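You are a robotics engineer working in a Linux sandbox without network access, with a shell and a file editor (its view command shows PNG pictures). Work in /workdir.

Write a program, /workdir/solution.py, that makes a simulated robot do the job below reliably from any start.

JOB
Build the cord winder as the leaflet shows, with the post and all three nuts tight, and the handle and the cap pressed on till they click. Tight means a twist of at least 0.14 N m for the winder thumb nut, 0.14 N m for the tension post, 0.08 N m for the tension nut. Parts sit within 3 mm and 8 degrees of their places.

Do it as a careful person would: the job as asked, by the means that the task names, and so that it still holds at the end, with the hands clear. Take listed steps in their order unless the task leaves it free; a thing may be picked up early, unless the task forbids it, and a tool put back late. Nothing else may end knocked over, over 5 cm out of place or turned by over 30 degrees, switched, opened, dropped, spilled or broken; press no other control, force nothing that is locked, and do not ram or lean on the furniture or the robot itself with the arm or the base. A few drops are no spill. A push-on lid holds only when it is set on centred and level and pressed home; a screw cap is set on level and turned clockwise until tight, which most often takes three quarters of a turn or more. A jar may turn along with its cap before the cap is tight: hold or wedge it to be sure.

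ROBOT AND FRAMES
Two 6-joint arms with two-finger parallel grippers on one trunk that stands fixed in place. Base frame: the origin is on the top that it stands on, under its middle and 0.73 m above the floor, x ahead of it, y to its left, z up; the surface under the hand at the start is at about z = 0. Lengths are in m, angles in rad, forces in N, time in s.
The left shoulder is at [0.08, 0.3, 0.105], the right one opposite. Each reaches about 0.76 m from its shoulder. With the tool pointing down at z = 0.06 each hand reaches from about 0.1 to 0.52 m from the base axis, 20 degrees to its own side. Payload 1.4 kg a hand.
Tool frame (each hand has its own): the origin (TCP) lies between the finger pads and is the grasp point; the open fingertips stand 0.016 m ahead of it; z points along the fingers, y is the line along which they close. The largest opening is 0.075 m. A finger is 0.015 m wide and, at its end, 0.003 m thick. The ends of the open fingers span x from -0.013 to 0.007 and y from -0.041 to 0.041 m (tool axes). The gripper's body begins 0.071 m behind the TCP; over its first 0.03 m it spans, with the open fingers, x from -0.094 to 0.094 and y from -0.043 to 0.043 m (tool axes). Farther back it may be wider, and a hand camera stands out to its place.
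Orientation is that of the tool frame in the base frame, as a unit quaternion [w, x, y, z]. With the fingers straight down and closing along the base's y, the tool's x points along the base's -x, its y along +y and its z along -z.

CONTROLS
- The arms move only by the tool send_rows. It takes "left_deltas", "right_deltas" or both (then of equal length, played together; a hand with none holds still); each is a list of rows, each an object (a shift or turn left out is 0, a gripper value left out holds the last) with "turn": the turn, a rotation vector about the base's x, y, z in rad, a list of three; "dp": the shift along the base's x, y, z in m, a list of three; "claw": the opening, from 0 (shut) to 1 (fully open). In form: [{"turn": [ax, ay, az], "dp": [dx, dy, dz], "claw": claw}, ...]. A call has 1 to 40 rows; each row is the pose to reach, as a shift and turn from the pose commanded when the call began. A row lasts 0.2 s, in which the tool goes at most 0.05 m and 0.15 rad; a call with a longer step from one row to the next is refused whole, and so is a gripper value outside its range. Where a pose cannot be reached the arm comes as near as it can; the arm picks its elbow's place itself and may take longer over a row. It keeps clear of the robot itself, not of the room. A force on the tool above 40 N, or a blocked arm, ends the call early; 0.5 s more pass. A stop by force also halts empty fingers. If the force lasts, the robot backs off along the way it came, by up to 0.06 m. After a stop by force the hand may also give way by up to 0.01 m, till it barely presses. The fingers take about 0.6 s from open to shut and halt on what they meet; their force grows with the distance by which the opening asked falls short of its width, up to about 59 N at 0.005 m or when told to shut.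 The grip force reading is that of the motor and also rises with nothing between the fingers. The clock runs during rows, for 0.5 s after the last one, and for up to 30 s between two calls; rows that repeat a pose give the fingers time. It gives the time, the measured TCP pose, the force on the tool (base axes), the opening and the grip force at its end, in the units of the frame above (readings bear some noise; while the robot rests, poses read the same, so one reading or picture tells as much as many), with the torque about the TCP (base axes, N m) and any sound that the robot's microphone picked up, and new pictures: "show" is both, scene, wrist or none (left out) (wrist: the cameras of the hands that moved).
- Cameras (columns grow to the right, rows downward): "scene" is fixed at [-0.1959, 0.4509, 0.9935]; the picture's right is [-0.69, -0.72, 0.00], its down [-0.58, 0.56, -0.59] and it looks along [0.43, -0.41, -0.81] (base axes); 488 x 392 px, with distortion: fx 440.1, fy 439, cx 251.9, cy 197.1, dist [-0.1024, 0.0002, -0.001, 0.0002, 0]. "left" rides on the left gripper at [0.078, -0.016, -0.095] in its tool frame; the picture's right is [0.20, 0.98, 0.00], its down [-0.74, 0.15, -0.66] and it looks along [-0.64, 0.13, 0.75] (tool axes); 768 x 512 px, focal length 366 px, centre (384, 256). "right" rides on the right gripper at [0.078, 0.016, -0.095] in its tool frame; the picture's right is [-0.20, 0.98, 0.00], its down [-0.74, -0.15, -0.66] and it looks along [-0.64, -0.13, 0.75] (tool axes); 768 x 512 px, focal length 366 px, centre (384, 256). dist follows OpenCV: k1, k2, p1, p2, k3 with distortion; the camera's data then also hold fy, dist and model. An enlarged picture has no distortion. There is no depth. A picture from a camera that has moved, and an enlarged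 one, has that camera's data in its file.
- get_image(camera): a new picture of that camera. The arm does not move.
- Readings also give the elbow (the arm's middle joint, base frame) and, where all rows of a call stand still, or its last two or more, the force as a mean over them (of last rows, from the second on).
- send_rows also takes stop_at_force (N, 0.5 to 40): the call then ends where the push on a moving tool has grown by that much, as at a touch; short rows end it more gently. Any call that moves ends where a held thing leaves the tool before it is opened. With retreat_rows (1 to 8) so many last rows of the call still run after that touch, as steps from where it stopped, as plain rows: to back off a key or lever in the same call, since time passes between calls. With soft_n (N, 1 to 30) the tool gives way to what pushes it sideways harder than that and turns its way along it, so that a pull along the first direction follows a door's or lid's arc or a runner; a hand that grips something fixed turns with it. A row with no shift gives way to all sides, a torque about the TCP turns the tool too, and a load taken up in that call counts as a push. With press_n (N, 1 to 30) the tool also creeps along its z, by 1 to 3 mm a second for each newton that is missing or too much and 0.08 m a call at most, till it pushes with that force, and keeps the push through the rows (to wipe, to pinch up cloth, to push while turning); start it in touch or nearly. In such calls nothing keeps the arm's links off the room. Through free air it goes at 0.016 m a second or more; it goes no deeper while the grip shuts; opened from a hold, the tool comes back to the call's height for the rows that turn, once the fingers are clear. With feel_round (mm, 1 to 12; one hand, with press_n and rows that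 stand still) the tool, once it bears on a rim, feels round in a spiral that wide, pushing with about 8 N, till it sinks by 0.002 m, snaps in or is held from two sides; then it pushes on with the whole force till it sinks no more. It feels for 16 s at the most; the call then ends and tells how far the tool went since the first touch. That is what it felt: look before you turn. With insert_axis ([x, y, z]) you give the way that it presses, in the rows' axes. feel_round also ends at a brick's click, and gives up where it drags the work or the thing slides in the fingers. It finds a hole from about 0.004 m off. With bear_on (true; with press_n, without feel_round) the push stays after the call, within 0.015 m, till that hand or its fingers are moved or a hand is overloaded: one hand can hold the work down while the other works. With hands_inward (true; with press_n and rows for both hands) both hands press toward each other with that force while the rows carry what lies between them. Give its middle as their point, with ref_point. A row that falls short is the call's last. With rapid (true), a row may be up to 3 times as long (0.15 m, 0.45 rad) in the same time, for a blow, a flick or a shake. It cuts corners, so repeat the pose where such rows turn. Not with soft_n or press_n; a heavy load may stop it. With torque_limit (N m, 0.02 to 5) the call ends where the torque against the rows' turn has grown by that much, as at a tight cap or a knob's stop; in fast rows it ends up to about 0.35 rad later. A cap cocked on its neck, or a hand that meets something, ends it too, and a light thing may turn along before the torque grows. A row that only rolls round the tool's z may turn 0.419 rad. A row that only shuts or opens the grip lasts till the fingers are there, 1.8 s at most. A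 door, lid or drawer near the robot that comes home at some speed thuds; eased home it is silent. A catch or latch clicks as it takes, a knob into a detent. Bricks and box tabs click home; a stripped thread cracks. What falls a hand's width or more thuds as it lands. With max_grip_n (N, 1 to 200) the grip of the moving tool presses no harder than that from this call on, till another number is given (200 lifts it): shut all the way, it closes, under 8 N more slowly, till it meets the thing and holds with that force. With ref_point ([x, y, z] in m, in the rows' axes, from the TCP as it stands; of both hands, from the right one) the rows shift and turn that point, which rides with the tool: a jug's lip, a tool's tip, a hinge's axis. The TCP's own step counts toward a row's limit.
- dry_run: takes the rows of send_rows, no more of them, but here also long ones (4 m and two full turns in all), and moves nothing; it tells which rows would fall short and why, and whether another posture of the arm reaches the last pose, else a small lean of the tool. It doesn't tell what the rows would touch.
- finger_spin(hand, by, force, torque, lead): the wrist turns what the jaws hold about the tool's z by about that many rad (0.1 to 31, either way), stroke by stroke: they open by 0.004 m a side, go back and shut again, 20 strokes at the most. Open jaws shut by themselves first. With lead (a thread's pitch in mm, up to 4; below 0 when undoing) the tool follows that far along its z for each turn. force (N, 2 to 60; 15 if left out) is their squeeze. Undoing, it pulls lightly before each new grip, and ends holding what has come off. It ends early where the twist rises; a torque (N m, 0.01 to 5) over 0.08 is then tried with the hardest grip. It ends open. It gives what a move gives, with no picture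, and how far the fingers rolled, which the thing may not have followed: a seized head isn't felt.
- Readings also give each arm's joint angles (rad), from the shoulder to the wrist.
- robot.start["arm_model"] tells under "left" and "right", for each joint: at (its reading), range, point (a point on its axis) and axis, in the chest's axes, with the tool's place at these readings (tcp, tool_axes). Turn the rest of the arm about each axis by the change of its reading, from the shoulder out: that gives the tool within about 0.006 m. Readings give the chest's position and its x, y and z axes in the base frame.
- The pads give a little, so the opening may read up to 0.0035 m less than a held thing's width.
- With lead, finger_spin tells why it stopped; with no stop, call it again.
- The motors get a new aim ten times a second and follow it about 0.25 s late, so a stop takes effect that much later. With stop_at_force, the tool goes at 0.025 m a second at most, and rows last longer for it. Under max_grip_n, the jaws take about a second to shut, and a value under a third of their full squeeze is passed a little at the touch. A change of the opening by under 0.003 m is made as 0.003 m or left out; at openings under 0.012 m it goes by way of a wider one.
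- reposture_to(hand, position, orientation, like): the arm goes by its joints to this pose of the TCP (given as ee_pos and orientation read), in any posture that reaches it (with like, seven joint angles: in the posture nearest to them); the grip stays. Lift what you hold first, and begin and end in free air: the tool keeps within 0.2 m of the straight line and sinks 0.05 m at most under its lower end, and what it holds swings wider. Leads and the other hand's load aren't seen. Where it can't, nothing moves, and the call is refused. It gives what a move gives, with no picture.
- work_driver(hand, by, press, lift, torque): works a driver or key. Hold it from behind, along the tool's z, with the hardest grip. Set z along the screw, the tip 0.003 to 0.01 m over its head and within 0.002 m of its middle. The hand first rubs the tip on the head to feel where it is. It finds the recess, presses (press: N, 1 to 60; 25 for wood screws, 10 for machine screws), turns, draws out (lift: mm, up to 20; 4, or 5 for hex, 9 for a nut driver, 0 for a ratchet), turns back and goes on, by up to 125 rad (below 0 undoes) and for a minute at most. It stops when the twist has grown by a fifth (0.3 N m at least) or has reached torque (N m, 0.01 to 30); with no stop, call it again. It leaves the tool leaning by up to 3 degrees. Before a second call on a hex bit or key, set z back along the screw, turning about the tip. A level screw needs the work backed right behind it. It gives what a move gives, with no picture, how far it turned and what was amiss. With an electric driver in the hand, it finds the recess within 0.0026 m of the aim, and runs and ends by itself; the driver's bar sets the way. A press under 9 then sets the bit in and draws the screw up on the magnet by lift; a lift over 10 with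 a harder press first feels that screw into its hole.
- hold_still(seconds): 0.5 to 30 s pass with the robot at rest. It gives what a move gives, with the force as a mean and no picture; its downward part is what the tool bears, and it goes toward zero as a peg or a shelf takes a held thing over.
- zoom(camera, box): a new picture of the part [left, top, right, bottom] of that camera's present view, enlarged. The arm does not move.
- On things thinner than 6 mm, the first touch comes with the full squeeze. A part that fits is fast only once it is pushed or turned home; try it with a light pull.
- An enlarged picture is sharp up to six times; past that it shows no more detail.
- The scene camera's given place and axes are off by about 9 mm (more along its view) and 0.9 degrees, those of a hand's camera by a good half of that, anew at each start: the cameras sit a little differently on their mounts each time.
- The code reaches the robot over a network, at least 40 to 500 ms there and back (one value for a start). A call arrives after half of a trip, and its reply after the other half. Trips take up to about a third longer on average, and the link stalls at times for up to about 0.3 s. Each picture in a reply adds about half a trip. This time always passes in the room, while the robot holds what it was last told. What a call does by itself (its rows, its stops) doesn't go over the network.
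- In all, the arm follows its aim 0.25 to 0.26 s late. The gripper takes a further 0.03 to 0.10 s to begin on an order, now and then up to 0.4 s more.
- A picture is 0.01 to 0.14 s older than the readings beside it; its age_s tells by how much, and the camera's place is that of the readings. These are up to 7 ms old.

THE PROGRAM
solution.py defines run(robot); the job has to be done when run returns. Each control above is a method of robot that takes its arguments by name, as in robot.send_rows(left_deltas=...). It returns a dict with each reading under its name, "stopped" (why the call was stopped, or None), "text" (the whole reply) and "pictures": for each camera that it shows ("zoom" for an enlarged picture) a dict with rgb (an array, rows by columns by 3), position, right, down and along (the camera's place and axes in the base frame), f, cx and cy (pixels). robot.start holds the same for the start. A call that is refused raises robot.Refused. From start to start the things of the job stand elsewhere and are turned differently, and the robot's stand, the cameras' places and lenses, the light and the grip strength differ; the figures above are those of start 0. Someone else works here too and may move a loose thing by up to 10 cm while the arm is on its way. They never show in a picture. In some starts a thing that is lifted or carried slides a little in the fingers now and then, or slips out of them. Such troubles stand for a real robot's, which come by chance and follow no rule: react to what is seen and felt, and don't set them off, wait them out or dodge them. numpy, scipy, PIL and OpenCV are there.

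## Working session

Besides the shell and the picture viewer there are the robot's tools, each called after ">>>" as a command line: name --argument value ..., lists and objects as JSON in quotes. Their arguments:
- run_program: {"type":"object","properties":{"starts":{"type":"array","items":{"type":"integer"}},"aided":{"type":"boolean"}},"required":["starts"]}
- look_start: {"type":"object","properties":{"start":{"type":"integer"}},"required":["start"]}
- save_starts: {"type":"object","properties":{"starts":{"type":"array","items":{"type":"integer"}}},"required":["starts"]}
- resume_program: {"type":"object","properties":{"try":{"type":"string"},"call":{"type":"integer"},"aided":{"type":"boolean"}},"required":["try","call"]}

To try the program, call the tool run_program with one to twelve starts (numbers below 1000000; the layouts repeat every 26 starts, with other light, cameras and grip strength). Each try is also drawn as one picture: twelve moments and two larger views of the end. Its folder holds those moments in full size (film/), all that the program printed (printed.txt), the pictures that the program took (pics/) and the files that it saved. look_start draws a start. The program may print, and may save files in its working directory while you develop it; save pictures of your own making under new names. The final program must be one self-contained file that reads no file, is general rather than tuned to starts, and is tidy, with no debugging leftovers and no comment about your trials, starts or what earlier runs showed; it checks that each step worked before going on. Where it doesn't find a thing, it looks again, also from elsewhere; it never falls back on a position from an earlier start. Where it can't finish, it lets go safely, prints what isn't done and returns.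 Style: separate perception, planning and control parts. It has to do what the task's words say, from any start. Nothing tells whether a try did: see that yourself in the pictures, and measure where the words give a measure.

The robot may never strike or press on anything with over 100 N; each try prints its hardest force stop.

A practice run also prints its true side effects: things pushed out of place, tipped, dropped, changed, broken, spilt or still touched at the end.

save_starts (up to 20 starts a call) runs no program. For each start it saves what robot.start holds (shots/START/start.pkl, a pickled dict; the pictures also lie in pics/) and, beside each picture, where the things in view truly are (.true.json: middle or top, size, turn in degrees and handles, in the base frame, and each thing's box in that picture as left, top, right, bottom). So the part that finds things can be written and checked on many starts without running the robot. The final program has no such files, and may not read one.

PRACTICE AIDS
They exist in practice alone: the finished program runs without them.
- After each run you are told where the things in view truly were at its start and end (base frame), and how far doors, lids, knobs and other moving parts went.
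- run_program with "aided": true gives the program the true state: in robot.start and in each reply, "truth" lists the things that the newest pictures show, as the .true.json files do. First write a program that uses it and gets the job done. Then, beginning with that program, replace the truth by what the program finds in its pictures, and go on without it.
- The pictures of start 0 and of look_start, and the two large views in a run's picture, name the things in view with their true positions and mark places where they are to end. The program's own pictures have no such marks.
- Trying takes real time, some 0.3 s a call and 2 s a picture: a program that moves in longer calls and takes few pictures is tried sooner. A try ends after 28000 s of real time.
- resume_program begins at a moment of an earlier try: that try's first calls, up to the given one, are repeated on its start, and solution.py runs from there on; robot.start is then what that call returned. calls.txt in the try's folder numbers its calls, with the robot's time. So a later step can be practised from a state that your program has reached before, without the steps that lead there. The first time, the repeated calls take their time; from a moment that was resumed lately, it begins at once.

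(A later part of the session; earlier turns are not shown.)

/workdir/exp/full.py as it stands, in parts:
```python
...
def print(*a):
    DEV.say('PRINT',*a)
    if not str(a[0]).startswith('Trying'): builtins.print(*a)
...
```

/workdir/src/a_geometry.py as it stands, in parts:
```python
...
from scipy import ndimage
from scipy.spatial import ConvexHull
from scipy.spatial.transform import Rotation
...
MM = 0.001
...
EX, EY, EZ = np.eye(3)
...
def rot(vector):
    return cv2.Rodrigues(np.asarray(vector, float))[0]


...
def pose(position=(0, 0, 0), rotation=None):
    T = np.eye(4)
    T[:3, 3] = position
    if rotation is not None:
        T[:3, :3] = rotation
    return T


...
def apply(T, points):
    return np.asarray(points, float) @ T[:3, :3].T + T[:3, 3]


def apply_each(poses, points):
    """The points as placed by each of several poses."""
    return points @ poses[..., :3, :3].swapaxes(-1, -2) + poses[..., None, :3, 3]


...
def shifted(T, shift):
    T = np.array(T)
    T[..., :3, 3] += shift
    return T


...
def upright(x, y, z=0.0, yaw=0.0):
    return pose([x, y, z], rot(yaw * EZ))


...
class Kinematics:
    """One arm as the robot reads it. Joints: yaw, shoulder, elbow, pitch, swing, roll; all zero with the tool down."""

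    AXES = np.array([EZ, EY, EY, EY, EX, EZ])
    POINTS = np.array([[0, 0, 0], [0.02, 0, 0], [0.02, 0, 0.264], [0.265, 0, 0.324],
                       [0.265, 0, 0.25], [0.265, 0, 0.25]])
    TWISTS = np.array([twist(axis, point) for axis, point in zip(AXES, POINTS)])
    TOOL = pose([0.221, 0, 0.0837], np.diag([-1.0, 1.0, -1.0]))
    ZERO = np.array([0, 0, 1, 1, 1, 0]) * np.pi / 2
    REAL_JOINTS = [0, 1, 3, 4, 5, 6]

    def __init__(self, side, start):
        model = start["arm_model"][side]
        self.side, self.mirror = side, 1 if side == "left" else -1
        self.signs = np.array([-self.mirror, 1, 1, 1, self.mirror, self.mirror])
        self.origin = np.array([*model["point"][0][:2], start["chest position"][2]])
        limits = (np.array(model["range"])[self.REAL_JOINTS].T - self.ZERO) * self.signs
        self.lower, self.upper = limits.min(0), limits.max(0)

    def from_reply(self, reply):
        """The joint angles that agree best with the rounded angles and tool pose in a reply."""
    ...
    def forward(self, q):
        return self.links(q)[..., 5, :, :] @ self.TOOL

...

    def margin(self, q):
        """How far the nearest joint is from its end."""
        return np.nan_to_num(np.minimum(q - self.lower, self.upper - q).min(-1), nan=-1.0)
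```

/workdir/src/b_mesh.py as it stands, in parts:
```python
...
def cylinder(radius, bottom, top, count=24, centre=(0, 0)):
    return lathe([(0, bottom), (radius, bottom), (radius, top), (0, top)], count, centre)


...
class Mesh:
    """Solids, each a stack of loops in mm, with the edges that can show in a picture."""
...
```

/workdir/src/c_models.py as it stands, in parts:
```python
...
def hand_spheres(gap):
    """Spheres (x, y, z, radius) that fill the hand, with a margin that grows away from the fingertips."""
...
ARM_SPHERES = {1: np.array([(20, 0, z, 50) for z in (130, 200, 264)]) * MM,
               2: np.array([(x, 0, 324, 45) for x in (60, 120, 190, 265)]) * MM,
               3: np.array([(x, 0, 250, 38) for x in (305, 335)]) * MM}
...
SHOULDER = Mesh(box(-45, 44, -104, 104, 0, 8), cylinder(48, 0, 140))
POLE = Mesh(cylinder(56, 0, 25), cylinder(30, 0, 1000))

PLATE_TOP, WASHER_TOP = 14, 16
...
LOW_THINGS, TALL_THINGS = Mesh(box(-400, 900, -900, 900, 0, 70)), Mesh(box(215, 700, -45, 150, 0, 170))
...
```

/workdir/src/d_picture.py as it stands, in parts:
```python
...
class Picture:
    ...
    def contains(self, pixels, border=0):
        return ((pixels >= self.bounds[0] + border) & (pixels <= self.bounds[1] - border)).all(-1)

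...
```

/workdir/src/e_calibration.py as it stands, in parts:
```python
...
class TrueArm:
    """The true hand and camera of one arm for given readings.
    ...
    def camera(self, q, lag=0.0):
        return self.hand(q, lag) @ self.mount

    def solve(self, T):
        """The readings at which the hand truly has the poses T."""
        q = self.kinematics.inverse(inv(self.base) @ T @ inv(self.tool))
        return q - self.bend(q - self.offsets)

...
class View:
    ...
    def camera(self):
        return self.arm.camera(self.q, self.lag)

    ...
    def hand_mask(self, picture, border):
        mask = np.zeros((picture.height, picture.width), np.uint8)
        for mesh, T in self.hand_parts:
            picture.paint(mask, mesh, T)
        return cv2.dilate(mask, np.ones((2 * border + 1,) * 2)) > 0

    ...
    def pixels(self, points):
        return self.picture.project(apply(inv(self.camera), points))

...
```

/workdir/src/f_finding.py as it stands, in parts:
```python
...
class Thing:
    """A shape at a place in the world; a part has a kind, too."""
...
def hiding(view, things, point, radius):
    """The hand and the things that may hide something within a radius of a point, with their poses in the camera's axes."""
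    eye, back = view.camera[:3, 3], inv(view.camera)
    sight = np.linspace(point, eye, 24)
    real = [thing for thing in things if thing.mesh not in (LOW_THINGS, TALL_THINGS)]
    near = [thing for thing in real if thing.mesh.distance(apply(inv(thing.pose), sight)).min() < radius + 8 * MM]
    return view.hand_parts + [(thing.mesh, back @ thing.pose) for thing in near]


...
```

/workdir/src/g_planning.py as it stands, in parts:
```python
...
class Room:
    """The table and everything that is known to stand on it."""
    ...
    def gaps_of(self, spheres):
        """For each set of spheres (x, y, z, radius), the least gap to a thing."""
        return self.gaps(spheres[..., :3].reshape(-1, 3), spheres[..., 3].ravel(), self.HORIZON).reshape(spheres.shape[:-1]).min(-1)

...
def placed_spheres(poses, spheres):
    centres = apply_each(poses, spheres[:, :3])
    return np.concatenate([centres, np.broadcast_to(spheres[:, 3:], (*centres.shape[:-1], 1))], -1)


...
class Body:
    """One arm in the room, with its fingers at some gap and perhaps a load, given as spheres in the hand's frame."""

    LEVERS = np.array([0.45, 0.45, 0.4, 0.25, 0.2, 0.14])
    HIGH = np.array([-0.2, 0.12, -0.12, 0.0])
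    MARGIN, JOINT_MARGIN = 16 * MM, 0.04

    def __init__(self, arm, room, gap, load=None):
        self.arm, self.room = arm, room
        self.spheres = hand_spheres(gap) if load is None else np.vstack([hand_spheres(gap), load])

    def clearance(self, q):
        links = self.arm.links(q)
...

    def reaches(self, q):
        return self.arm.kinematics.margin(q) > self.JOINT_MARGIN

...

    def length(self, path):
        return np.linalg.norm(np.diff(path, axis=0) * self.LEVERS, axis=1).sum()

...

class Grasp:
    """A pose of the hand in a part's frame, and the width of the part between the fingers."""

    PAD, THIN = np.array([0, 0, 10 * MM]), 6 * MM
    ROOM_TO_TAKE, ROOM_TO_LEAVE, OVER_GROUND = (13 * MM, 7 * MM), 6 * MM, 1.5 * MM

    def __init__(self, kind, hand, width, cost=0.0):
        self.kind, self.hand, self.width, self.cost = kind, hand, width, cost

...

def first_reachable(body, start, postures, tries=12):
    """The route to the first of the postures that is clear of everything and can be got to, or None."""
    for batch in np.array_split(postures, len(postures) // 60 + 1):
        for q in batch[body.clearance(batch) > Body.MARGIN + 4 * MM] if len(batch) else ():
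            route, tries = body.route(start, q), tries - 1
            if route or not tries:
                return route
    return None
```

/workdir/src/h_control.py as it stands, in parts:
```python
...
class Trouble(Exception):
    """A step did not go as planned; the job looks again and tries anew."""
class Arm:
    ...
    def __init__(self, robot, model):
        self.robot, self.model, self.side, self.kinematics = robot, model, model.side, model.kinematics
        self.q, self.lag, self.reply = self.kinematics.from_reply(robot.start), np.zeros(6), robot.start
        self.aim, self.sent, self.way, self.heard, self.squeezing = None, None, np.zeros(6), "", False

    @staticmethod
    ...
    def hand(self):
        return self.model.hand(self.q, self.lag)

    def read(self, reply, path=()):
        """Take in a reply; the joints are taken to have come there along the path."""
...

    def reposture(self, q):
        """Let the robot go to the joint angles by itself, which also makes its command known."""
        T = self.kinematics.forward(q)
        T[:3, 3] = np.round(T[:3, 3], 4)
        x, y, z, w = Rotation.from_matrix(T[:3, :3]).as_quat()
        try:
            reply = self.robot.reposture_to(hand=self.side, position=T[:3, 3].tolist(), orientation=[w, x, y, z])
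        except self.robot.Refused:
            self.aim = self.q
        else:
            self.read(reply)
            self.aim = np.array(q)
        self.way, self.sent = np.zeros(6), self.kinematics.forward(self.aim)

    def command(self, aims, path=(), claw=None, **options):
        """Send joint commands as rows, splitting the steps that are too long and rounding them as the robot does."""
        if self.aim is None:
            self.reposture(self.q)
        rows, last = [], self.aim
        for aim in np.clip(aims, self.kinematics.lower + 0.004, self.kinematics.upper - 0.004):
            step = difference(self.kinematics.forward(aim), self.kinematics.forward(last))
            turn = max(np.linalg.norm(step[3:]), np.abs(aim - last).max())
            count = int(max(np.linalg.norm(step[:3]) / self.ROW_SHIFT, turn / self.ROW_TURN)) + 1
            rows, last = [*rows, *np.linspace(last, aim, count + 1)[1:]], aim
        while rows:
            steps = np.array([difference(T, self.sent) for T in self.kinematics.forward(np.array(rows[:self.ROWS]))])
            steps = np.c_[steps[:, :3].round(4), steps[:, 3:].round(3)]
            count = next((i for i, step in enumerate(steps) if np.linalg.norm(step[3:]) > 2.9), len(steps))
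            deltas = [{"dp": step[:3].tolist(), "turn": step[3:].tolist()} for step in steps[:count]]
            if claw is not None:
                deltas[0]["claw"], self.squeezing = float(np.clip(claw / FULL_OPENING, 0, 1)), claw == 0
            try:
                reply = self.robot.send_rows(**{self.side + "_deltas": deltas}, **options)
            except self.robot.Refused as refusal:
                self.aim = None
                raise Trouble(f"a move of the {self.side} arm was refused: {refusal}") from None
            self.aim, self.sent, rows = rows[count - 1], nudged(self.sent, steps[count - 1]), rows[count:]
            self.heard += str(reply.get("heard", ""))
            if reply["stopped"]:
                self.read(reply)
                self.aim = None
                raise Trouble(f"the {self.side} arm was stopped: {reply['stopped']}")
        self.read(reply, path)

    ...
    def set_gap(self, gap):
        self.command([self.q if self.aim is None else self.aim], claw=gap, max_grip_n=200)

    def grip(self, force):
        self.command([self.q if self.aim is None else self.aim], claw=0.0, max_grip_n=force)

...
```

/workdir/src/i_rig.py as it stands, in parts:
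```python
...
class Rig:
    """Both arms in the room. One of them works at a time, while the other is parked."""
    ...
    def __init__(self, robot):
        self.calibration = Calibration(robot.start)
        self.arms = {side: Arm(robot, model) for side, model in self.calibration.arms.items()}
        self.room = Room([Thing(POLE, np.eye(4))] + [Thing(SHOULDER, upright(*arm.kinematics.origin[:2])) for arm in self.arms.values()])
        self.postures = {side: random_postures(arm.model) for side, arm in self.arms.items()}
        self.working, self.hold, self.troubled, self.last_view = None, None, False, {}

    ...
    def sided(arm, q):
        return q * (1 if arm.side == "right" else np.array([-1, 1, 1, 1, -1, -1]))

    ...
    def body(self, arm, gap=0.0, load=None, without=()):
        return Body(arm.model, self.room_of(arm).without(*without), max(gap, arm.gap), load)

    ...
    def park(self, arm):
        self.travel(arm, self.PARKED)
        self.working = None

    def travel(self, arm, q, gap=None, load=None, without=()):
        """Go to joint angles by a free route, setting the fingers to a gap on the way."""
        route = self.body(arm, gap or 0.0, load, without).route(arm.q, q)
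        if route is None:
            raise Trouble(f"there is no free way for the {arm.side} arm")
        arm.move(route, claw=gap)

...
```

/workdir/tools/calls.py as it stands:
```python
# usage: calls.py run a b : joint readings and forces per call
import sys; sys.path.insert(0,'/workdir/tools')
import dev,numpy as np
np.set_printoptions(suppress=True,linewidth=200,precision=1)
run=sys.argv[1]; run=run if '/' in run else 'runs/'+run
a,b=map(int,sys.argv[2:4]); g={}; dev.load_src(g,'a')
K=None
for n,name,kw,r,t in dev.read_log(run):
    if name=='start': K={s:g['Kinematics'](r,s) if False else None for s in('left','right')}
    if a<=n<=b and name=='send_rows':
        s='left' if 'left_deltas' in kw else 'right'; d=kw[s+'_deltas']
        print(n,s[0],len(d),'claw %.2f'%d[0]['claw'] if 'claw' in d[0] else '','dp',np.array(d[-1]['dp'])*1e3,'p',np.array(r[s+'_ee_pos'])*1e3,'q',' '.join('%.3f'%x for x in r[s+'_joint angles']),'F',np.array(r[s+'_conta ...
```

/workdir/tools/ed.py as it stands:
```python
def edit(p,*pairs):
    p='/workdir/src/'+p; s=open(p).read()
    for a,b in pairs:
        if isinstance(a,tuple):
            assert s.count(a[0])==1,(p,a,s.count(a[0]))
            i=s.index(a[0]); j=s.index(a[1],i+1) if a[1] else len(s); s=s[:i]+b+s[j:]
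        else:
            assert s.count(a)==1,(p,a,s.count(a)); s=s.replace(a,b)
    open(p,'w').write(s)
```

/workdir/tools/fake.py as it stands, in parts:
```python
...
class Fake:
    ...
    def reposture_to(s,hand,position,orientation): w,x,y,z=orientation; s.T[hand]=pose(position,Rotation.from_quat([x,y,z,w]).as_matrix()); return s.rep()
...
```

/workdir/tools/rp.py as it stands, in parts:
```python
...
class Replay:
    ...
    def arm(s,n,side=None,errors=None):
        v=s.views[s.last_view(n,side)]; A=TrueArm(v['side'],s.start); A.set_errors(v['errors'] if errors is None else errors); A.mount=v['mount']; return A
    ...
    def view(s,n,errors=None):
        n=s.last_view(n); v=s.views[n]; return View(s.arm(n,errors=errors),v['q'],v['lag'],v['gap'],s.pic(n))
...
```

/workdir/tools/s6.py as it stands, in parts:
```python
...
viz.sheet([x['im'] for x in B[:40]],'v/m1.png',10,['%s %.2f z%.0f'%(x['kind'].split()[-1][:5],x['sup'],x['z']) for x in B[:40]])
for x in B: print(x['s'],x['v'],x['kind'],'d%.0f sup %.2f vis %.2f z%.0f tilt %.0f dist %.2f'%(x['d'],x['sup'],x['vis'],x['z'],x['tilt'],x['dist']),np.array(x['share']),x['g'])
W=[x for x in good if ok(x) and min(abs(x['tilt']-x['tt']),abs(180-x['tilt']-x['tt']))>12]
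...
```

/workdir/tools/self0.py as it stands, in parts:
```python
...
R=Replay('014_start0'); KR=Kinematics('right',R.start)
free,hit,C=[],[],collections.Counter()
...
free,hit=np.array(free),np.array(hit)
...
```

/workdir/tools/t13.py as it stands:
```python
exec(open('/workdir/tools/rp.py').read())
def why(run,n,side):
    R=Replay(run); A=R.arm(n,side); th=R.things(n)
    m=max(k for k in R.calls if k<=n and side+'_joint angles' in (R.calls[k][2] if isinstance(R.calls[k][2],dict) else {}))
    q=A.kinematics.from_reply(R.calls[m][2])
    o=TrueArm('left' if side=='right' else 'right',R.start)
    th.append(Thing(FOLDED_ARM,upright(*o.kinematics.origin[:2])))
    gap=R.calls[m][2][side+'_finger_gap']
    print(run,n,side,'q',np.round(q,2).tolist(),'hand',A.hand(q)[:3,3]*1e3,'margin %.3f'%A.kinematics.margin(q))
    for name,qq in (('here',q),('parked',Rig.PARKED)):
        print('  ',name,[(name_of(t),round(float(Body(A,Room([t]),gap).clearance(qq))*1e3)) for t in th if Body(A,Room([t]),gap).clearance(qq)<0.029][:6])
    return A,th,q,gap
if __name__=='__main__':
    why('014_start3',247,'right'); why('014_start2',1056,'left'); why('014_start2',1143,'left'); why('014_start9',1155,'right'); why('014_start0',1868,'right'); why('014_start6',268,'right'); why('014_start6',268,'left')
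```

```bash
cd /workdir && head -22 src/a_geometry.py && cp -r src /tmp/src_before_016 && cat > /tmp/e1.py <<'EOF'
exec(open('/workdir/tools/ed.py').read())
edit('a_geometry.py',
("from scipy.spatial import","from scipy.sparse.csgraph import dijkstra\nfrom scipy.spatial import"),
("    REAL_JOINTS = [0, 1, 3, 4, 5, 6]\n","""    REAL_JOINTS = [0, 1, 3, 4, 5, 6]
    # The robot keeps these spheres of the tool's frame (x, y, z, radius) off the axis under the shoulder.
    GUARD = np.array([(-27, 0, -40, 128), (76, 15, -94, 90), (76, -15, -94, 90), (-38, 0, -66, 136)]) * MM
"""),
("        self.lower, self.upper = limits.min(0), limits.max(0)\n","        self.lower, self.upper, self.barred = limits.min(0), limits.max(0), np.zeros((0, 6))\n"),
(("    def margin(self, q):",None),'''    def margin(self, q):
        """About how far the joints may turn before one is at its end, or the robot bars the way."""
        guards = apply_each(self.forward(q), self.GUARD[:, :3]) - self.origin
        gaps = np.linalg.norm(np.maximum(guards, [-np.inf, -np.inf, 0]), axis=-1) - self.GUARD[:, 3]
        barred = np.linalg.norm((q[..., None, :] - self.barred) * [1, 1, 1, 0.6, 0.5, 0.3], axis=-1) - 0.08
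        return np.nan_to_num(np.concatenate([q - self.lower, self.upper - q, 4 * gaps, barred], -1).min(-1), nan=-1.0)
'''))
edit('c_models.py',("POLE = Mesh(cylinder(56, 0, 25), cylinder(30, 0, 1000))\n","POLE, BEHIND_POLE = Mesh(cylinder(56, 0, 25), cylinder(30, 0, 1000)), Mesh(box(-200, -20, -60, 60, 100, 1000))\n"))
edit('g_planning.py',
(("    HIGH = np.array([-0.2","    def reaches(self"),'''    FOLDS = np.array([[-0.2, 0.12, -0.12, 0.0], [-0.62, 0.42, -0.1, 0.0]])
    MARGIN, JOINT_MARGIN = 16 * MM, 0.04
    # The leeways that a route keeps, the most careful first, and how they have to grow with the distance from its ends.
    LEEWAYS, GROWTH = np.array([[16, 90, 10], [16, 16, 10], [4, 4, 2]]) * MM, np.array([0.15, 0.6, 0.15])

    def __init__(self, arm, room, gap, load=None):
        self.arm, self.room = arm, room
        self.spheres = hand_spheres(gap) if load is None else np.vstack([hand_spheres(gap), load])

    def spheres_at(self, q):
        links = self.arm.links(q)
        spheres = [placed_spheres(links[..., i, :, :], group) for i, group in ARM_SPHERES.items()]
        return np.concatenate([*spheres, placed_spheres(self.arm.hand(q), self.spheres)], -2)

    def clearance(self, q):
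        return self.room.clearance(self.spheres_at(q))

    def leeways(self, q):
        """The gap to things, the height over the table and the distance from the arm's own limits."""
        spheres = self.spheres_at(q)
        return np.stack([self.room.gaps_of(spheres), (spheres[..., 2] - spheres[..., 3]).min(-1), self.arm.kinematics.margin(q) / 4], -1)

'''),
(("    def length(self, path):","class Grasp:"),'''    def distances(self, these, those):
        return np.linalg.norm((these[:, None] - those) * self.LEVERS, axis=-1)

    def between(self, a, b):
        return np.linspace(a, b, int(np.linalg.norm((b - a) * self.LEVERS) / (12 * MM)) + 3)[1:-1]

    def shaft(self, q):
        """A posture and those straight above it, as far as the hand can rise without coming nearer to anything."""
        shaft, least = [q], min(self.clearance(q) - 1.5 * MM, self.MARGIN)
        for top in self.arm.solve(np.array([shifted(self.arm.hand(q), lift * MM * EZ) for lift in (25, 50, 75, 110)])):
            if not self.reaches(top) or self.clearance(np.vstack([self.between(q, top), top])).min() < least:
                break
            shaft.append(top)
        return np.array(shaft)

    def stopovers(self, shaft, count):
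        """Postures by which to leave a shaft: with the shoulder raised, with the arm folded, and some by chance."""
        top = shaft[-1]
        reach = max(np.linalg.norm((self.arm.hand(top)[:3, 3] - self.arm.kinematics.origin)[:2]), 0.2)
        raised = [top - np.eye(6)[1] * lift * MM / reach for lift in (45, 100, 170)]
        folded = [top + share * np.r_[0, fold - top[1:5], 0] for fold, share in zip(self.FOLDS[[0, 0, 1]], (0.45, 1, 1))]
        chance = np.random.default_rng(0).normal(0, [0.25, 0.2, 0.2, 0.3, 0.3, 0.7], (count, 6))
        return np.vstack([raised, folded, folded[-1] * (np.arange(6) < 5), np.resize([top, *raised, *folded], chance.shape) + chance])

    def route(self, start, goal, thorough=True):
        """Joint angles to pass through, the goal included, or None."""
        shafts = [self.shaft(q) for q in (start, goal)]
        stages = [(self.LEEWAYS[0], 0)] + [(leeways, 14) for leeways in self.LEEWAYS if thorough]
        return next(filter(None, (self.connect(shafts, *stage) for stage in stages)), None)

    def connect(self, shafts, wanted, count):
        """The shortest route from the foot of one shaft to that of the other which keeps the wanted leeways, or None."""
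        ends, goal = np.vstack(shafts), len(shafts[0])
        floors = self.leeways(ends) - 1.5 * MM

        def is_clear(q):
            needed = (floors + self.distances(q, ends)[..., None] * self.GROWTH).min(1)
            return (self.leeways(q) >= np.minimum(needed, wanted)).all(1)

        @functools.cache
        def is_open(a, b):
            q = self.between(nodes[a], nodes[b])
            in_shaft = a == 0 and b < goal or b == goal and goal < a < len(ends)
            return in_shaft or all(is_clear(batch).all() for batch in (q[::4], q))

        nodes = np.vstack([self.stopovers(shaft, count) for shaft in shafts])
        nodes = np.vstack([ends, nodes[is_clear(nodes)]])
        lengths = self.distances(nodes, nodes) + 30 * MM
        while (onward := dijkstra(lengths, indices=goal, return_predecessors=True)[1])[0] >= 0:
            path = [0]
            while path[-1] != goal:
                path.append(onward[path[-1]])
            closed = next((leg for leg in zip(path, path[1:]) if not is_open(*leg)), None)
            if closed is None:
                return list(nodes[path[1:]])
            lengths[closed] = lengths[closed[::-1]] = np.inf
        return None


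'''),
(("def first_reachable(",None),'''def first_reachable(body, start, postures):
    """The route to the first of the postures that is clear of everything and can be got to, or None."""
    clear = []
    for batch in np.array_split(postures, len(postures) // 60 + 1):
        if len(batch) and len(clear) < 8:
            clear += list(batch[(body.clearance(batch) > Body.MARGIN + 4 * MM) & body.reaches(batch)])
    tries = [(q, False) for q in clear[:8]] + [(q, True) for q in clear[:1]]
    return next(filter(None, (body.route(start, *goal) for goal in tries)), None)
'''))
edit('h_control.py',
("""        self.aim, self.sent, self.way, self.heard, self.squeezing = None, None, np.zeros(6), "", False
""","""        self.heard, self.squeezing = "", False
        self.lose_track()
"""),
(("    def reposture(self, q):","    def command("),'''    def lose_track(self):
        """Take the readings for the command, which is no longer known exactly."""
        self.aim, self.sent, self.way, self.adrift = self.q, self.kinematics.forward(self.q), np.zeros(6), True

    def reposture(self, q):
        """Let the robot go to the joint angles by itself, which also makes its command known."""
        T = self.kinematics.forward(q)
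        x, y, z, w = Rotation.from_matrix(T[:3, :3]).as_quat()
        try:
            self.read(self.robot.reposture_to(hand=self.side, position=T[:3, 3].round(4).tolist(), orientation=[w, x, y, z]))
        except self.robot.Refused as refusal:
            raise Trouble(f"a move of the {self.side} arm was refused: {refusal}") from None
        self.aim, self.sent, self.way, self.adrift = np.array(q), T, np.zeros(6), False

'''),
("""        if self.aim is None:
            self.reposture(self.q)
""",""),
("""                self.aim = None
                raise Trouble(f"a move""","""                self.adrift = True
                raise Trouble(f"a move"""),
("""            if reply["stopped"]:
                self.read(reply)
                self.aim = None
                raise Trouble(f"the {self.side} arm was stopped: {reply['stopped']}")
""","""            if reply["stopped"] or "out of reach" in reply["text"]:
                self.read(reply)
                if not reply["stopped"] and not self.adrift:
                    self.kinematics.barred = np.vstack([self.kinematics.barred, self.q])
                self.lose_track()
                raise Trouble(f"the {self.side} arm was stopped: {reply['stopped'] or 'out of reach'}")
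"""),
("self.command([self.q if self.aim is None else self.aim], claw=gap","self.command([self.aim], claw=gap"),
("self.command([self.q if self.aim is None else self.aim], claw=0.0","self.command([self.aim], claw=0.0"))
edit('i_rig.py',
("        self.room = Room([Thing(POLE, np.eye(4))] + [Thing(SHOULDER, upright(*arm.kinematics.origin[:2])) for arm in self.arms.values()])\n",
"""        self.room = Room([Thing(POLE, np.eye(4)), Thing(BEHIND_POLE, np.eye(4))])
        self.room.things += [Thing(SHOULDER, upright(*arm.kinematics.origin[:2])) for arm in self.arms.values()]
"""),
("""        self.travel(arm, self.PARKED)
        self.working = None
""","""        \"\"\"Fold an arm up; if it is adrift, the robot makes the last of that move by itself.\"\"\"
        self.travel(arm, self.sided(arm, self.PARKED + [0.2 * arm.adrift, 0, 0, -0.1 * arm.adrift, 0, 0]))
        if arm.adrift:
            arm.reposture(self.PARKED)
        self.working = None
"""))
edit('f_finding.py',("(LOW_THINGS, TALL_THINGS)]","(LOW_THINGS, TALL_THINGS, BEHIND_POLE)]"))
EOF
python /tmp/e1.py; cat tools/dev.py | sed -n '1,200p' | grep -n "text" ; python --version; cat > tools/t14.py <<'EOF'
exec(open('/workdir/tools/t13.py').read().split("if __name__")[0])
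np.set_printoptions(precision=2)
for run,n,side in (('014_start3',247,'right'),('014_start2',1056,'left'),('014_start2',1143,'left'),('014_start9',1155,'right'),('014_start0',1868,'right'),('014_start7',500,'right'),('014_start1',600,'right')):
    A,th,q,gap=why(run,n,side); th.append(Thing(BEHIND_POLE,np.eye(4)))
    B=Body(A,Room(th),gap)
    for goal in (Rig.PARKED,A.solve(upright(0.35,-0.1 if side=='right' else 0.1,0.13)@pose(rotation=rot(-0.4*EY)@Kinematics.TOOL[:3,:3]))):
        t=time.time(); r=B.route(q,goal); print('   ',B.leeways(q)*1e3,B.leeways(goal)*1e3,'%.2f s'%(time.time()-t),None if r is None else np.round(r[:-1],2).tolist())
EOF
python tools/t14.py | grep -v "here\|parked" | cut -c1-250
```

```text
import copy
import functools
import numpy as np
import cv2
from scipy import ndimage
from scipy.spatial import ConvexHull
from scipy.spatial.transform import Rotation

cv2.setNumThreads(1)

# ======================================================================================
# Geometry and kinematics
# ======================================================================================

MM = 0.001
DEG = np.pi / 180
EX, EY, EZ = np.eye(3)


def unit(v):
    v = np.asarray(v, float)
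    return v / np.maximum(np.linalg.norm(v, axis=-1, keepdims=True), 1e-12)
22:                s._dump(name,kw,{'text':'REFUSED '+str(e)}); raise
Python 3.13.15
014_start3 247 right q [2.17, -0.27, 0.74, -0.47, 0.04, -0.34] hand [ -46.72 -184.06   57.13] margin 0.026
    [-15.07  40.94   6.5 ] [ 30.   155.26  16.27] 0.23 s [[2.17, -0.29, 0.66, -0.37, 0.04, -0.33], [2.17, -0.62, 0.42, -0.1, 0.0, -0.33]]
    [-15.07  40.94   6.5 ] [ 30.   113.14 125.42] 0.52 s [[2.17, -0.29, 0.66, -0.37, 0.04, -0.33], [2.17, -0.62, 0.42, -0.1, 0.0, -0.33], [0.63, -0.28, -0.28, -0.22, -0.21, -0.58]]
014_start2 1056 left q [-2.2, -0.16, 0.1, -0.13, 0.03, 1.95] hand [-138.13   88.7   200.4 ] margin 0.094
    [-45.93 182.6   23.53] [ 30.   155.59  16.27] 0.18 s [[-2.2, -0.5, 0.1, -0.13, 0.03, 1.95]]
    [-45.93 182.6   23.53] [ 30.   113.14 121.98] 0.45 s [[-2.2, -0.62, 0.42, -0.1, 0.0, 1.95], [-0.64, -0.2, 0.12, -0.12, 0.0, 0.59]]
014_start2 1143 left q [-2.31, -1.03, 0.61, -0.05, 0.67, -0.33] hand [108.34 189.86 200.77] margin 0.012
    [  4.54 122.87   2.95] [ 30.   155.59  16.27] 0.34 s []
    [  4.54 122.87   2.95] [ 30.   113.14 121.98] 0.56 s []
014_start9 1155 right q [0.58, -0.2, 0.74, -0.29, -0.51, -1.89] hand [ 230.55 -242.51   54.74] margin 0.165
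    [22.14 38.2  41.13] [ 30.   155.44  16.27] 0.07 s [[0.57, -0.23, 0.65, -0.19, -0.51, -1.89], [0.57, -0.46, 0.57, -0.08, -0.51, -1.89]]
    [22.14 38.2  41.13] [ 30.   113.14 120.74] 0.08 s [[0.57, -0.24, 0.57, -0.08, -0.51, -1.89], [0.57, -0.22, 0.36, -0.1, -0.28, -1.89]]
014_start0 1868 right q [2.36, 0.55, -0.24, -0.22, -0.61, 0.38] hand [-109.58   22.82  107.74] margin 0.182
    [-70.14  88.28  45.4 ] [ 29.69 154.37  16.27] 0.53 s [[2.59, 0.23, -0.28, -0.4, -0.48, 0.54], [2.36, -0.62, 0.42, -0.1, 0.0, 0.38]]
    [-70.14  88.28  45.4 ] [ 30.   113.14 129.2 ] 1.08 s [[2.59, 0.23, -0.28, -0.4, -0.48, 0.54], [2.36, -0.62, 0.42, -0.1, 0.0, 0.0], [0.53, -0.52, 0.06, -0.39, -0.1, -0.73]]
014_start7 500 right q [0.58, 0.23, 0.24, -0.75, 0.19, 0.7] hand [ 349.75 -108.98   60.13] margin 0.710
    [  5.3   43.24 177.62] [ 29.5  153.66  16.27] 0.08 s [[0.58, 0.2, 0.07, -0.55, 0.19, 0.7], [0.58, 0.07, 0.07, -0.55, 0.19, 0.7]]
    [  5.3   43.24 177.62] [ 18.04 113.14 139.36] 0.09 s [[0.58, 0.2, 0.07, -0.55, 0.19, 0.7], [0.58, 0.07, 0.07, -0.55, 0.19, 0.7]]
014_start1 600 right q [0.51, 0.47, -0.25, -0.22, -0.0, -0.69] hand [ 362.69 -105.21  105.21] margin 0.180
    [ 4.37 89.07 45.04] [ 29.32 154.39  16.27] 0.04 s [[0.5, 0.17, -0.14, -0.12, -0.0, -0.69]]
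    [ 4.37 89.07 45.04] [ 19.79 113.14 128.54] 0.05 s [[0.66, 0.16, -0.14, -0.35, -0.24, -0.56]]
```

```bash
cd /workdir && cat exp/dry.py; cat tools/self1.py | head -40; sed -n 1,25p tools/self0.py
```

```text
import pickle,re,time
class _D:
    def __getattr__(s,k): return lambda *a,**kw:None
DEV=_D()
def run(robot):
    rig=Rig(robot); out=[]; t0=time.time()
    rng=np.random.default_rng(int(abs(robot.start['left_ee_pos'][0])*1e6+abs(robot.start['right_ee_pos'][2])*1e4))
    for arm in rig.arms.values(): arm.reposture(Rig.PARKED)
    def probe(arm,qs):
        steps=[difference(T,arm.sent) for T in arm.kinematics.forward(np.array(qs))]
        try: r=robot.dry_run(**{arm.side+'_deltas':[{'dp':s[:3].tolist(),'turn':s[3:].tolist()} for s in steps]})['text']
        except robot.Refused as e: r='REFUSED '+str(e)
        out.append((arm.side,np.array(qs),r)); m=re.search(r'rows? (\d+)',r)
        if len(out)<5: print(r[:500])
        return int(m.group(1)) if m and not r.startswith('REF') and 'short' in r else None
    while time.time()-t0<240:
        arm=rig.arms[['left','right'][rng.integers(2)]]; K=arm.kinematics; near=rng.random()<0.6
        while True:
            q=rng.uniform([-0.4 if near else 0.9,-1.2,-0.9,-1.5,-0.9,-2],[0.4 if near else 2.55,1.0,1.3,-0.06,0.9,2]); q=Rig.sided(arm,q); T=K.forward(q)
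            if 0.01<T[2,3]<0.3 and T[2,2]<-0.5 and (not near or np.linalg.norm((T[:3,3]-K.origin)[:2])<0.19): break
        via=np.array([0,0,0,-0.1,0,0.]); qs=[via,*np.linspace(via,q,20)[1:]]
        k=probe(arm,qs)
        if k and k>2: probe(arm,[*qs[:k-2][::3],*np.linspace(qs[k-3],qs[k-1],20)])
    pickle.dump(out,open('dry.pkl','wb')); print(len(out))
exec(open('/workdir/tools/self0.py').read().replace("__main__","x"))
from scipy.optimize import least_squares
near=np.abs(edge[:,0])<0.45
Te=KR.forward(edge[near,:6]); Tf=KR.forward(free[:,:6]); Tf=Tf[np.linalg.norm((Tf[:,:3,3]-KR.origin)[:,:2],axis=1)<0.22][::3]
def dist(T,p):
    S=p[2:].reshape(-1,4); c=apply_each(T,S[:,:3])-KR.origin*[1,1,0]
    a,b=np.linalg.norm(c[...,:2],axis=-1)-abs(p[1]),c[...,2]-p[0]
    return np.hypot(np.maximum(a,0),np.maximum(b,0))+np.minimum(np.maximum(a,b),0)-S[:,3]
res=lambda p:np.r_[dist(Te,p).min(1)+0.003,np.minimum(dist(Tf,p).min(1),0)*0.5]
rng=np.random.default_rng(0)
p=np.r_[0.1,0.03,-0.035,0,-0.05,0.12,0.08,0.02,-0.095,0.06]
for N in range(3,10):
    best=None
    for t in range(8):
        d=dist(Te,p).min(1); i=rng.choice(np.argsort(-d)[:25]); 
        c=np.array([rng.uniform(-0.1,0.1),rng.uniform(-0.07,0.07),rng.uniform(-0.15,0.02)])
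        r=dist(Te[i:i+1],np.r_[p[:2],c,0]).item()+0.003
        f=least_squares(res,np.r_[p,c,min(r,np.sort(dist(Te,np.r_[p[:2],c,0])[:,0])[15])],max_nfev=40)
        if best is None or f.cost<best.cost: best=f
    p=best.x; d=dist(Te,p); print(N,'rms %.1f max %.1f'%(d.min(1).std()*1e3,d.min(1).max()*1e3),p[:2]*1e3)
    if N in(4,6,9): print(np.c_[p[2:].reshape(-1,4)*1e3,np.bincount(d.argmin(1),minlength=N)])
exec(open('/workdir/tools/rp.py').read())
import re,collections
R=Replay('014_start0'); KR=Kinematics('right',R.start)
free,hit,C=[],[],collections.Counter()
for s in (0,1):
    for side,qs,txt in pickle.load(open('/workdir/runs/015_start%d/dry.pkl'%s,'rb')):
        qs=qs*(1 if side=='right' else np.array([-1,1,1,1,-1,-1]))
        m=re.search(r'\(row (\d+): ([^;]*);',txt); C[m.group(2) if m else txt[:40]]+=1
        if txt.startswith('every'): free+=[np.r_[q,side=='left'] for q in qs]
        elif m:
            k=int(m.group(1))
            if 'body' in m.group(2):
                d=re.search(r'short by ([\d.]+) m and ([\d.]+)',txt)
                hit.append(np.r_[qs[k-1],side=='left',float(d.group(1)),float(d.group(2))])
            if len(qs)==20: free+=[np.r_[q,side=='left'] for q in qs[:max(k-2,0)]]
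free,hit=np.array(free),np.array(hit)
edge=hit[(hit[:,7]<=0.004)&(hit[:,8]<0.04)]
if __name__=='__main__':
    print(C,len(free),len(hit),len(edge))
```

```bash
cd /workdir && cat > tools/self2.py <<'EOF'
exec(open('/workdir/tools/self0.py').read().replace("__main__","x"))
np.set_printoptions(precision=2)
A=TrueArm('right',R.start); B=Body(A,Room([]),0.075)
def gg(q):
    g=apply_each(KR.forward(q),KR.GUARD[:,:3])-KR.origin
    return (np.linalg.norm(np.maximum(g,[-9,-9,0]),axis=-1)-KR.GUARD[:,3]).min(-1)
far=hit[(gg(hit[:,:6])>0.03)]
print(len(hit),len(far),len(free))
pole=Body(A,Room([Thing(POLE,np.eye(4))]),0.075); Room.HORIZON=0.2
for h in far[:40]: print(h[:7],h[7:],A.hand(h[:6])[:3,3]*1e3,'pole %.0f'%(pole.leeways(h[:6])[0]*1e3))
f=free[free[:,0]>1.2]; g=np.concatenate([pole.leeways(b[:,:6])[:,0] for b in np.array_split(f,30)]); print('free min gaps',np.sort(g)[:30]*1e3)
for q in ([2.2,-0.16,0.1,-0.13,-0.03,-1.95],[2.22,-0.09,-0.21,-0.05,0.11,-1.92],[2.1,-0.27,0.41,-0.34,0.05,0.48]): print(pole.leeways(np.array(q))*1e3)
EOF
python tools/self2.py | cut -c1-200
```

```text
870 234 15940
[ 1.73 -0.39  0.41 -0.75 -0.17 -0.54  1.  ] [0.01 0.02] [ 20.38  -2.88 200.59] pole -38
[ 1.73 -0.39  0.41 -0.75 -0.17 -0.54  1.  ] [0.   0.02] [ 20.38  -2.88 200.59] pole -38
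[ 1.59  0.12  0.55 -0.26  0.4  -0.98  1.  ] [0.04 0.09] [ -42.24 -130.64   76.95] pole -23
[ 1.47  0.11  0.51 -0.24  0.37 -0.9   1.  ] [0.01 0.02] [ -13.24 -113.31   82.77] pole -20
[ 1.41 -0.08  0.32 -0.28  0.41 -0.85  1.  ] [0.01 0.04] [  2.19 -54.99 155.62] pole -34
[ 1.38 -0.08  0.31 -0.28  0.4  -0.83  1.  ] [0.   0.02] [ 10.6  -53.65 155.8 ] pole -33
[ 1.58  0.32  0.22 -0.07  0.18  1.41  1.  ] [0.02 0.12] [ 70.12 -72.51  65.71] pole -34
[ 1.53  0.31  0.21 -0.07  0.18  1.36  1.  ] [0.01 0.04] [ 81.56 -72.42  69.37] pole -23
[ 1.45  0.1   0.54 -0.64  0.05 -0.45  1.  ] [0.02 0.04] [ 61.33 -61.3   30.54] pole -21
[ 1.4   0.09  0.53 -0.62  0.05 -0.44  1.  ] [0.   0.02] [ 73.98 -60.07  35.37] pole -10
[ 1.48  0.29  0.16 -0.68  0.36 -1.06  0.  ] [0.04 0.05] [ 0.94 77.02 88.93] pole -35
[ 1.39  0.28  0.15 -0.65  0.34 -1.    0.  ] [0. 0.] [36.14 73.8  93.6 ] pole -45
[ 1.42  0.5  -0.03 -0.36  0.5  -0.44  0.  ] [0.02 0.04] [13.48 38.52 72.77] pole -29
[ 1.38  0.49 -0.03 -0.35  0.48 -0.43  0.  ] [0. 0.] [29.05 38.04 75.9 ] pole -21
[ 1.66  0.13  0.64 -0.15  0.07 -1.44  1.  ] [0.   0.02] [  -7.48 -174.15   49.85] pole -32
[ 1.66  0.13  0.64 -0.15  0.07 -1.44  1.  ] [0.   0.02] [  -7.48 -174.15   49.85] pole -32
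[ 1.79 -0.32  0.7  -0.97 -0.36 -1.06  0.  ] [0.03 0.09] [ 16.81   0.38 104.59] pole -47
[ 1.69 -0.3   0.66 -0.92 -0.34 -1.    0.  ] [0.01 0.02] [ 45.29   0.4  107.21] pole -40
[ 1.66  0.07 -0.06 -0.48  0.26 -0.    1.  ] [0.02 0.07] [-12.68  44.5  197.32] pole -37
[ 1.61  0.06 -0.06 -0.46  0.25 -0.    1.  ] [0.   0.02] [  4.7   44.82 196.45] pole -43
[ 1.43 -0.03  0.55 -0.56  0.38 -0.1   0.  ] [0.01 0.02] [ 25.28 -72.61  71.41] pole -36
[ 1.43 -0.03  0.55 -0.56  0.38 -0.1   0.  ] [0.01 0.02] [ 25.28 -72.61  71.41] pole -36
[ 1.61  0.44  0.01 -0.39 -0.59 -0.79  1.  ] [0.04 0.09] [112.02  37.34  61.97] pole -38
[ 1.52  0.42  0.01 -0.38 -0.55 -0.75  1.  ] [0.01 0.02] [138.13  27.41  69.38] pole -22
[ 1.81  0.07  0.27 -0.11 -0.6   0.52  0.  ] [0.   0.02] [120.39 -70.98 158.05] pole -56
[ 1.81  0.07  0.27 -0.11 -0.6   0.52  0.  ] [0.   0.02] [120.39 -70.98 158.05] pole -56
[ 1.87 -0.42  0.58 -0.68 -0.38 -0.35  0.  ] [0.01 0.04] [ 33.44 -52.82 141.73] pole -22
[ 1.86 -0.42  0.58 -0.68 -0.38 -0.35  0.  ] [0.   0.02] [ 36.57 -52.53 142.03] pole -26
[ 2.01  0.56 -0.74 -0.36  0.43 -1.68  0.  ] [0.04 0.07] [-252.02  108.39  254.94] pole 1
[ 1.94  0.55 -0.72 -0.35  0.42 -1.62  0.  ] [0.01 0.02] [-220.04  121.76  252.14] pole -20
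[ 1.83  0.33 -0.21 -0.52  0.25 -0.    0.  ] [0.03 0.07] [-85.82  82.   151.29] pole -44
[ 1.78  0.32 -0.2  -0.51  0.24 -0.    0.  ] [0.   0.02] [-61.71  85.3  152.33] pole -48
[ 1.71  0.06  0.34 -0.81 -0.28  1.    1.  ] [0.01 0.04] [ 91.61  57.97 111.06] pole -48
[ 1.7   0.06  0.34 -0.8  -0.27  0.99  1.  ] [0.01 0.02] [ 95.07  57.03 111.32] pole -46
[ 1.41  0.09  0.43 -0.78  0.27 -0.13  0.  ] [0.02 0.05] [59.17  6.86 61.3 ] pole -30
[ 1.38  0.09  0.42 -0.76  0.26 -0.13  0.  ] [0.   0.02] [70.96  5.94 64.08] pole -19
[ 1.47  0.06  0.63 -0.38  0.39 -0.16  1.  ] [0.03 0.09] [   6.78 -141.6    58.63] pole -15
[ 1.38  0.05  0.59 -0.36  0.36 -0.15  1.  ] [0.   0.02] [  25.39 -131.     63.62] pole -14
[ 1.89  0.15 -0.34 -0.18 -0.39 -0.82  0.  ] [0.01 0.02] [-18.92  41.52 235.31] pole -43
[ 1.89  0.15 -0.34 -0.18 -0.39 -0.82  0.  ] [0. 0.] [-18.92  41.52 235.31] pole -43
free min gaps [-73.62 -71.52 -60.14 -59.19 -59.08 -56.73 -56.31 -55.53 -54.76 -53.31 -53.12 -51.62 -50.36 -48.16 -47.55 -46.13 -45.3  -45.27 -43.94 -43.92 -42.78 -42.74 -41.65 -41.35 -41.31 -41.28 -41
 -41.06 -40.89]
[ 26.24 182.94  23.77]
[ 49.08 184.57   3.77]
[  9.61 122.05  76.27]
```

```bash
cd /workdir && cat >> tools/self2.py <<'EOF'
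print('----')
for h in far:
    g=pole.leeways(h[:6])[0]
    if g>-0.003: print('X',h[:7],h[7:],A.hand(h[:6])[:3,3]*1e3,'pole %.0f'%(g*1e3))
for side in (0,1):
    f=free[(free[:,0]>1.7)&(free[:,6]==side)]; S=B.spheres_at(f[:,:6]).reshape(-1,4); S=S[(S[:,0]<-0.05)&(abs(S[:,1])<0.2)]
    print('X side',side,len(f)); print('X',np.histogram2d(S[:,0],S[:,1]*(1-2*side),[np.arange(-0.3,-0.04,0.05),np.arange(-0.2,0.21,0.05)])[0].astype(int).tolist())
EOF
python tools/self2.py | grep "^X" | cut -c1-300; python tools/calls.py 014_start2 1050 1055 | cut -c1-260
```

```text
X [ 2.01  0.56 -0.74 -0.36  0.43 -1.68  0.  ] [0.04 0.07] [-252.02  108.39  254.94] pole 1
X [ 1.31 -0.31  1.11 -0.85  0.47 -1.49  0.  ] [0.02 0.04] [  -8.73 -114.66   20.31] pole 15
X [ 1.27 -0.3   1.07 -0.83  0.45 -1.44  0.  ] [0.01 0.02] [   2.8  -108.41   24.89] pole 9
X [ 1.16  0.52  0.15 -0.11  0.56 -0.41  1.  ] [0.01 0.02] [ 59.28 -41.89  75.77] pole -1
X [ 1.16  0.52  0.15 -0.11  0.56 -0.41  1.  ] [0.01 0.02] [ 59.28 -41.89  75.77] pole -1
X [ 1.17 -0.1   0.68 -0.95  0.63 -0.29  1.  ] [0.01 0.02] [ 64.97 -13.85  80.18] pole -3
X [ 1.37  0.16  0.55 -1.16  0.43  1.59  0.  ] [0.   0.02] [108.37  89.64  30.61] pole 2
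X [ 0.99 -0.43  1.   -0.65  0.61  1.38  0.  ] [0.   0.04] [  96.03 -134.97   27.54] pole 86
X [ 1.44  0.59 -0.23 -0.15  0.69  1.32  0.  ] [0.   0.02] [35.48 66.66 72.37] pole 2
X [ 1.46  0.82 -0.38 -0.39  0.69  0.03  0.  ] [0.02 0.04] [ -1.42 113.61  35.1 ] pole -0
X [ 1.44  0.81 -0.37 -0.38  0.68  0.03  0.  ] [0.01 0.02] [  9.9  113.15  38.19] pole 6
X [ 1.3   0.63 -0.16 -0.09  0.51 -0.19  0.  ] [0.01 0.02] [56.44 13.47 76.84] pole 2
X [ 1.3   0.63 -0.16 -0.09  0.51 -0.19  0.  ] [0. 0.] [56.44 13.47 76.84] pole 2
X [ 1.19  0.32  0.53 -0.12  0.15 -0.84  0.  ] [0.01 0.04] [  55.89 -156.57   56.76] pole 43
X [ 1.16  0.31  0.52 -0.12  0.15 -0.82  0.  ] [0.   0.02] [  61.62 -154.17   58.13] pole 47
X side 0 45
X [[0, 0, 0, 0, 0, 0, 0, 0], [1, 0, 0, 0, 0, 0, 32, 0], [84, 52, 0, 0, 2, 32, 44, 33], [109, 95, 53, 0, 7, 101, 89, 92], [272, 224, 273, 62, 12, 75, 146, 126]]
X side 1 85
X [[0, 0, 0, 0, 0, 0, 0, 0], [0, 0, 0, 0, 0, 0, 0, 0], [0, 0, 0, 0, 0, 0, 0, 0], [62, 12, 11, 1, 0, 0, 125, 535], [104, 142, 17, 1, 6, 68, 816, 990]]
1051 r 18 claw 0.20 dp [-320.2  209.7  -14.3] p [85.6 55.4 93.2] q 1.368 0.339 0.000 1.562 1.082 1.236 -0.208 F [1.  1.2 1.7] gap 15.3  
1053 r 16  dp [ 114.7 -356.2   82.3] p [ 201.5 -299.8  168.8] q 0.003 -0.447 0.000 1.977 1.459 1.573 0.005 F [0.7 0.8 1.1] gap 15.3  
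1054 l 40 claw 0.20 dp [-341.6 -235.5   23.7] p [-134.3   93.3  206.2] q 2.199 -0.155 0.000 1.667 1.442 1.602 1.951 F [ 1.2  1.3 -0.7] gap 15.0  
1055 l 5 claw 0.20 dp [-19.9 -87.2 -79.8] p [-134.3   93.3  206.2] q 2.199 -0.155 0.000 1.667 1.442 1.602 1.951 F [ 0.9  0.5 -1.8] gap 15.0  
```

```bash
cd /workdir && cat > /tmp/e2.py <<'EOF'
exec(open('/workdir/tools/ed.py').read())
edit('c_models.py',("POLE, BEHIND_POLE = Mesh(cylinder(56, 0, 25), cylinder(30, 0, 1000)), Mesh(box(-200, -20, -60, 60, 100, 1000))\n","POLE = Mesh(cylinder(56, 0, 25), cylinder(30, 0, 1000))\n"))
edit('i_rig.py',("""        self.room = Room([Thing(POLE, np.eye(4)), Thing(BEHIND_POLE, np.eye(4))])
        self.room.things += [Thing(SHOULDER, upright(*arm.kinematics.origin[:2])) for arm in self.arms.values()]
""","        self.room = Room([Thing(POLE, np.eye(4))] + [Thing(SHOULDER, upright(*arm.kinematics.origin[:2])) for arm in self.arms.values()])\n"))
edit('f_finding.py',("(LOW_THINGS, TALL_THINGS, BEHIND_POLE)]","(LOW_THINGS, TALL_THINGS)]"))
EOF
python /tmp/e2.py; grep -i "guide" runs/014_start0/log.txt | grep -v " search " | head -24 | cut -c1-200; grep -n "def found" -A8 exp/full.py | cut -c1-220
```

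```text
 153 surveyed; missing ['cord guide'] 15 cpu 118
 334   riddle [ 370.1 -576.4   19.3] ['guide'] 1056
 481   riddle [ 390.8 -588.4   14.1] ['guide'] 2057
 657   riddle [ 465.4 -518.4   11.3] ['guide'] 1496
1034   riddle [290.  153.2  19.3] ['guide'] 40663
1065   riddle [372.1 -32.1  19.3] ['guide'] 12109
1069   reject cord guide [287.  173.3  10.9] tilt 92 sup 0.36 vis 1.00 [0.3 1.  0.1] rest
1069   riddle [ 326.1 -106.7   11.9] ['guide'] 18728
1073   riddle [275.3 143.   19.3] ['guide'] 45074
1085   riddle [359.8 -12.9  16.4] ['guide'] 24642
1147   riddle [271.3 157.   19.3] ['guide'] 43483
1194   riddle [381.7  68.8  19.3] ['guide'] 28722
1196   riddle [324.6 -96.   11.9] ['guide'] 18828
1204   riddle [318.8  39.2  13.9] ['guide'] 25781
1241   riddle [357.3  -5.9  19.3] ['guide'] 20320
1256   riddle [ 354.2 -112.4   11.3] ['disc', 'guide'] 13642
1308   riddle [359.7  72.7  19.3] ['guide'] 44094
1318   riddle [281.6 130.7  19.3] ['guide'] 39091
1326   riddle [342.4 -22.6  10. ] ['disc', 'guide'] 21259
1340   riddle [300.6   4.6  11.9] ['guide'] 26635
1352   riddle [ 311.1 -127.7   10.6] ['disc', 'guide'] 23126
1370   riddle [317.7 -78.7  11.9] ['guide'] 20166
1380   riddle [313.7 -37.1  11.9] ['guide'] 24431
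1414   reject cord guide [346.  -58.4   9. ] tilt 90 sup 0.53 vis 0.95 [0.1 1.  0.1] rest
22:    def found(scan,part,g,new):
23-        ok=scan.bears_out(part); f=DEV.fits[part.kind]; DEV.say('  found' if ok and new else '  reject',part.kind.name,part.middle*1e3,'tilt %.0f sup %.2f vis %.2f'%(tilt_of(part.pose)/DEG,f.support,f.visible),DEV.sha
24-    def inspected(v,part,fits,poll):
25-        DEV.say(' inspect',part.kind.name,v.side,part.middle*1e3,' '.join('%.0f/z%.0f/%.2f/%.2f'%(tilt_of(v.camera@f.pose)/DEG,part.kind.bottom(v.camera@f.pose)*1e3,f.support,f.evidence/fits[0].evidence) for f in fits
26-    def checked(v,step,fit,miss,shown): DEV.say(' check sup %.2f vis %.2f'%(fit.support,fit.visible),miss*DEV.U6); DEV.note('check',v,Thing(step.kind.mesh,shown,step.kind),fit,step=step.name)
27-    def surveyed(job): DEV.say('surveyed; missing',[k.name for k in job.survey.missing()],len(job.survey.loose()),'cpu %.0f'%time.process_time())
28-    def step(job,step): DEV.say('STEP',step.name,'t %.0f cpu %.0f'%(max(a.reply['clock'] for a in job.rig.arms.values()),time.process_time()))
29-def print(*a):
30-    DEV.say('PRINT',*a)
```

```bash
cd /workdir && cat > tools/seen.py <<'EOF'
# which wide views show a point: seen.py run x y z nmax -> crops
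exec(open('/workdir/tools/rp.py').read())
R=Replay(sys.argv[1]); p=np.array([float(v) for v in sys.argv[2:5]])*MM; a,b=int(sys.argv[5]),int(sys.argv[6]); tiles=[]
for n in sorted(R.views):
    if a<=n<=b:
        v=R.view(n); px=v.pixels(p)
        if v.picture.contains(px,5) and apply(inv(v.camera),p)[2]>0:
            d=np.linalg.norm(p-v.camera[:3,3]); print(n,v.side,px,'dist %.2f'%d,'hand' if v.hand_mask(v.picture,3)[int(px[1]),int(px[0])] else '')
            t=cv2.getRectSubPix(v.picture.rgb,(240,200),tuple(map(float,px))).copy(); cv2.putText(t,str(n),(3,14),0,0.5,(255,0,0),1); tiles.append(t)
tiles=tiles[:12]
while len(tiles)%4: tiles.append(tiles[0]*0)
cv2.imwrite('/workdir/v/seen.png',np.vstack([np.hstack(tiles[i:i+4]) for i in range(0,len(tiles),4)])[:,:,::-1])
EOF
python tools/seen.py 014_start0 370 -472 40 0 153
```

```text
10 right [530.8 134.4] dist 0.44 
17 right [13.7 80.7] dist 0.40 
20 right [460.  310.3] dist 0.42 hand
24 right [488.3 102.6] dist 0.43 
29 left [118.6 371.4] dist 0.82 
31 left [740.3 352.9] dist 0.77 
36 left [262.4  97.7] dist 0.52 
39 left [390.2 134.4] dist 0.76 
64 right [344.9 320.2] dist 0.35 hand
93 right [356.9 300.6] dist 0.28 hand
106 right [416.5  52. ] dist 0.29 
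```

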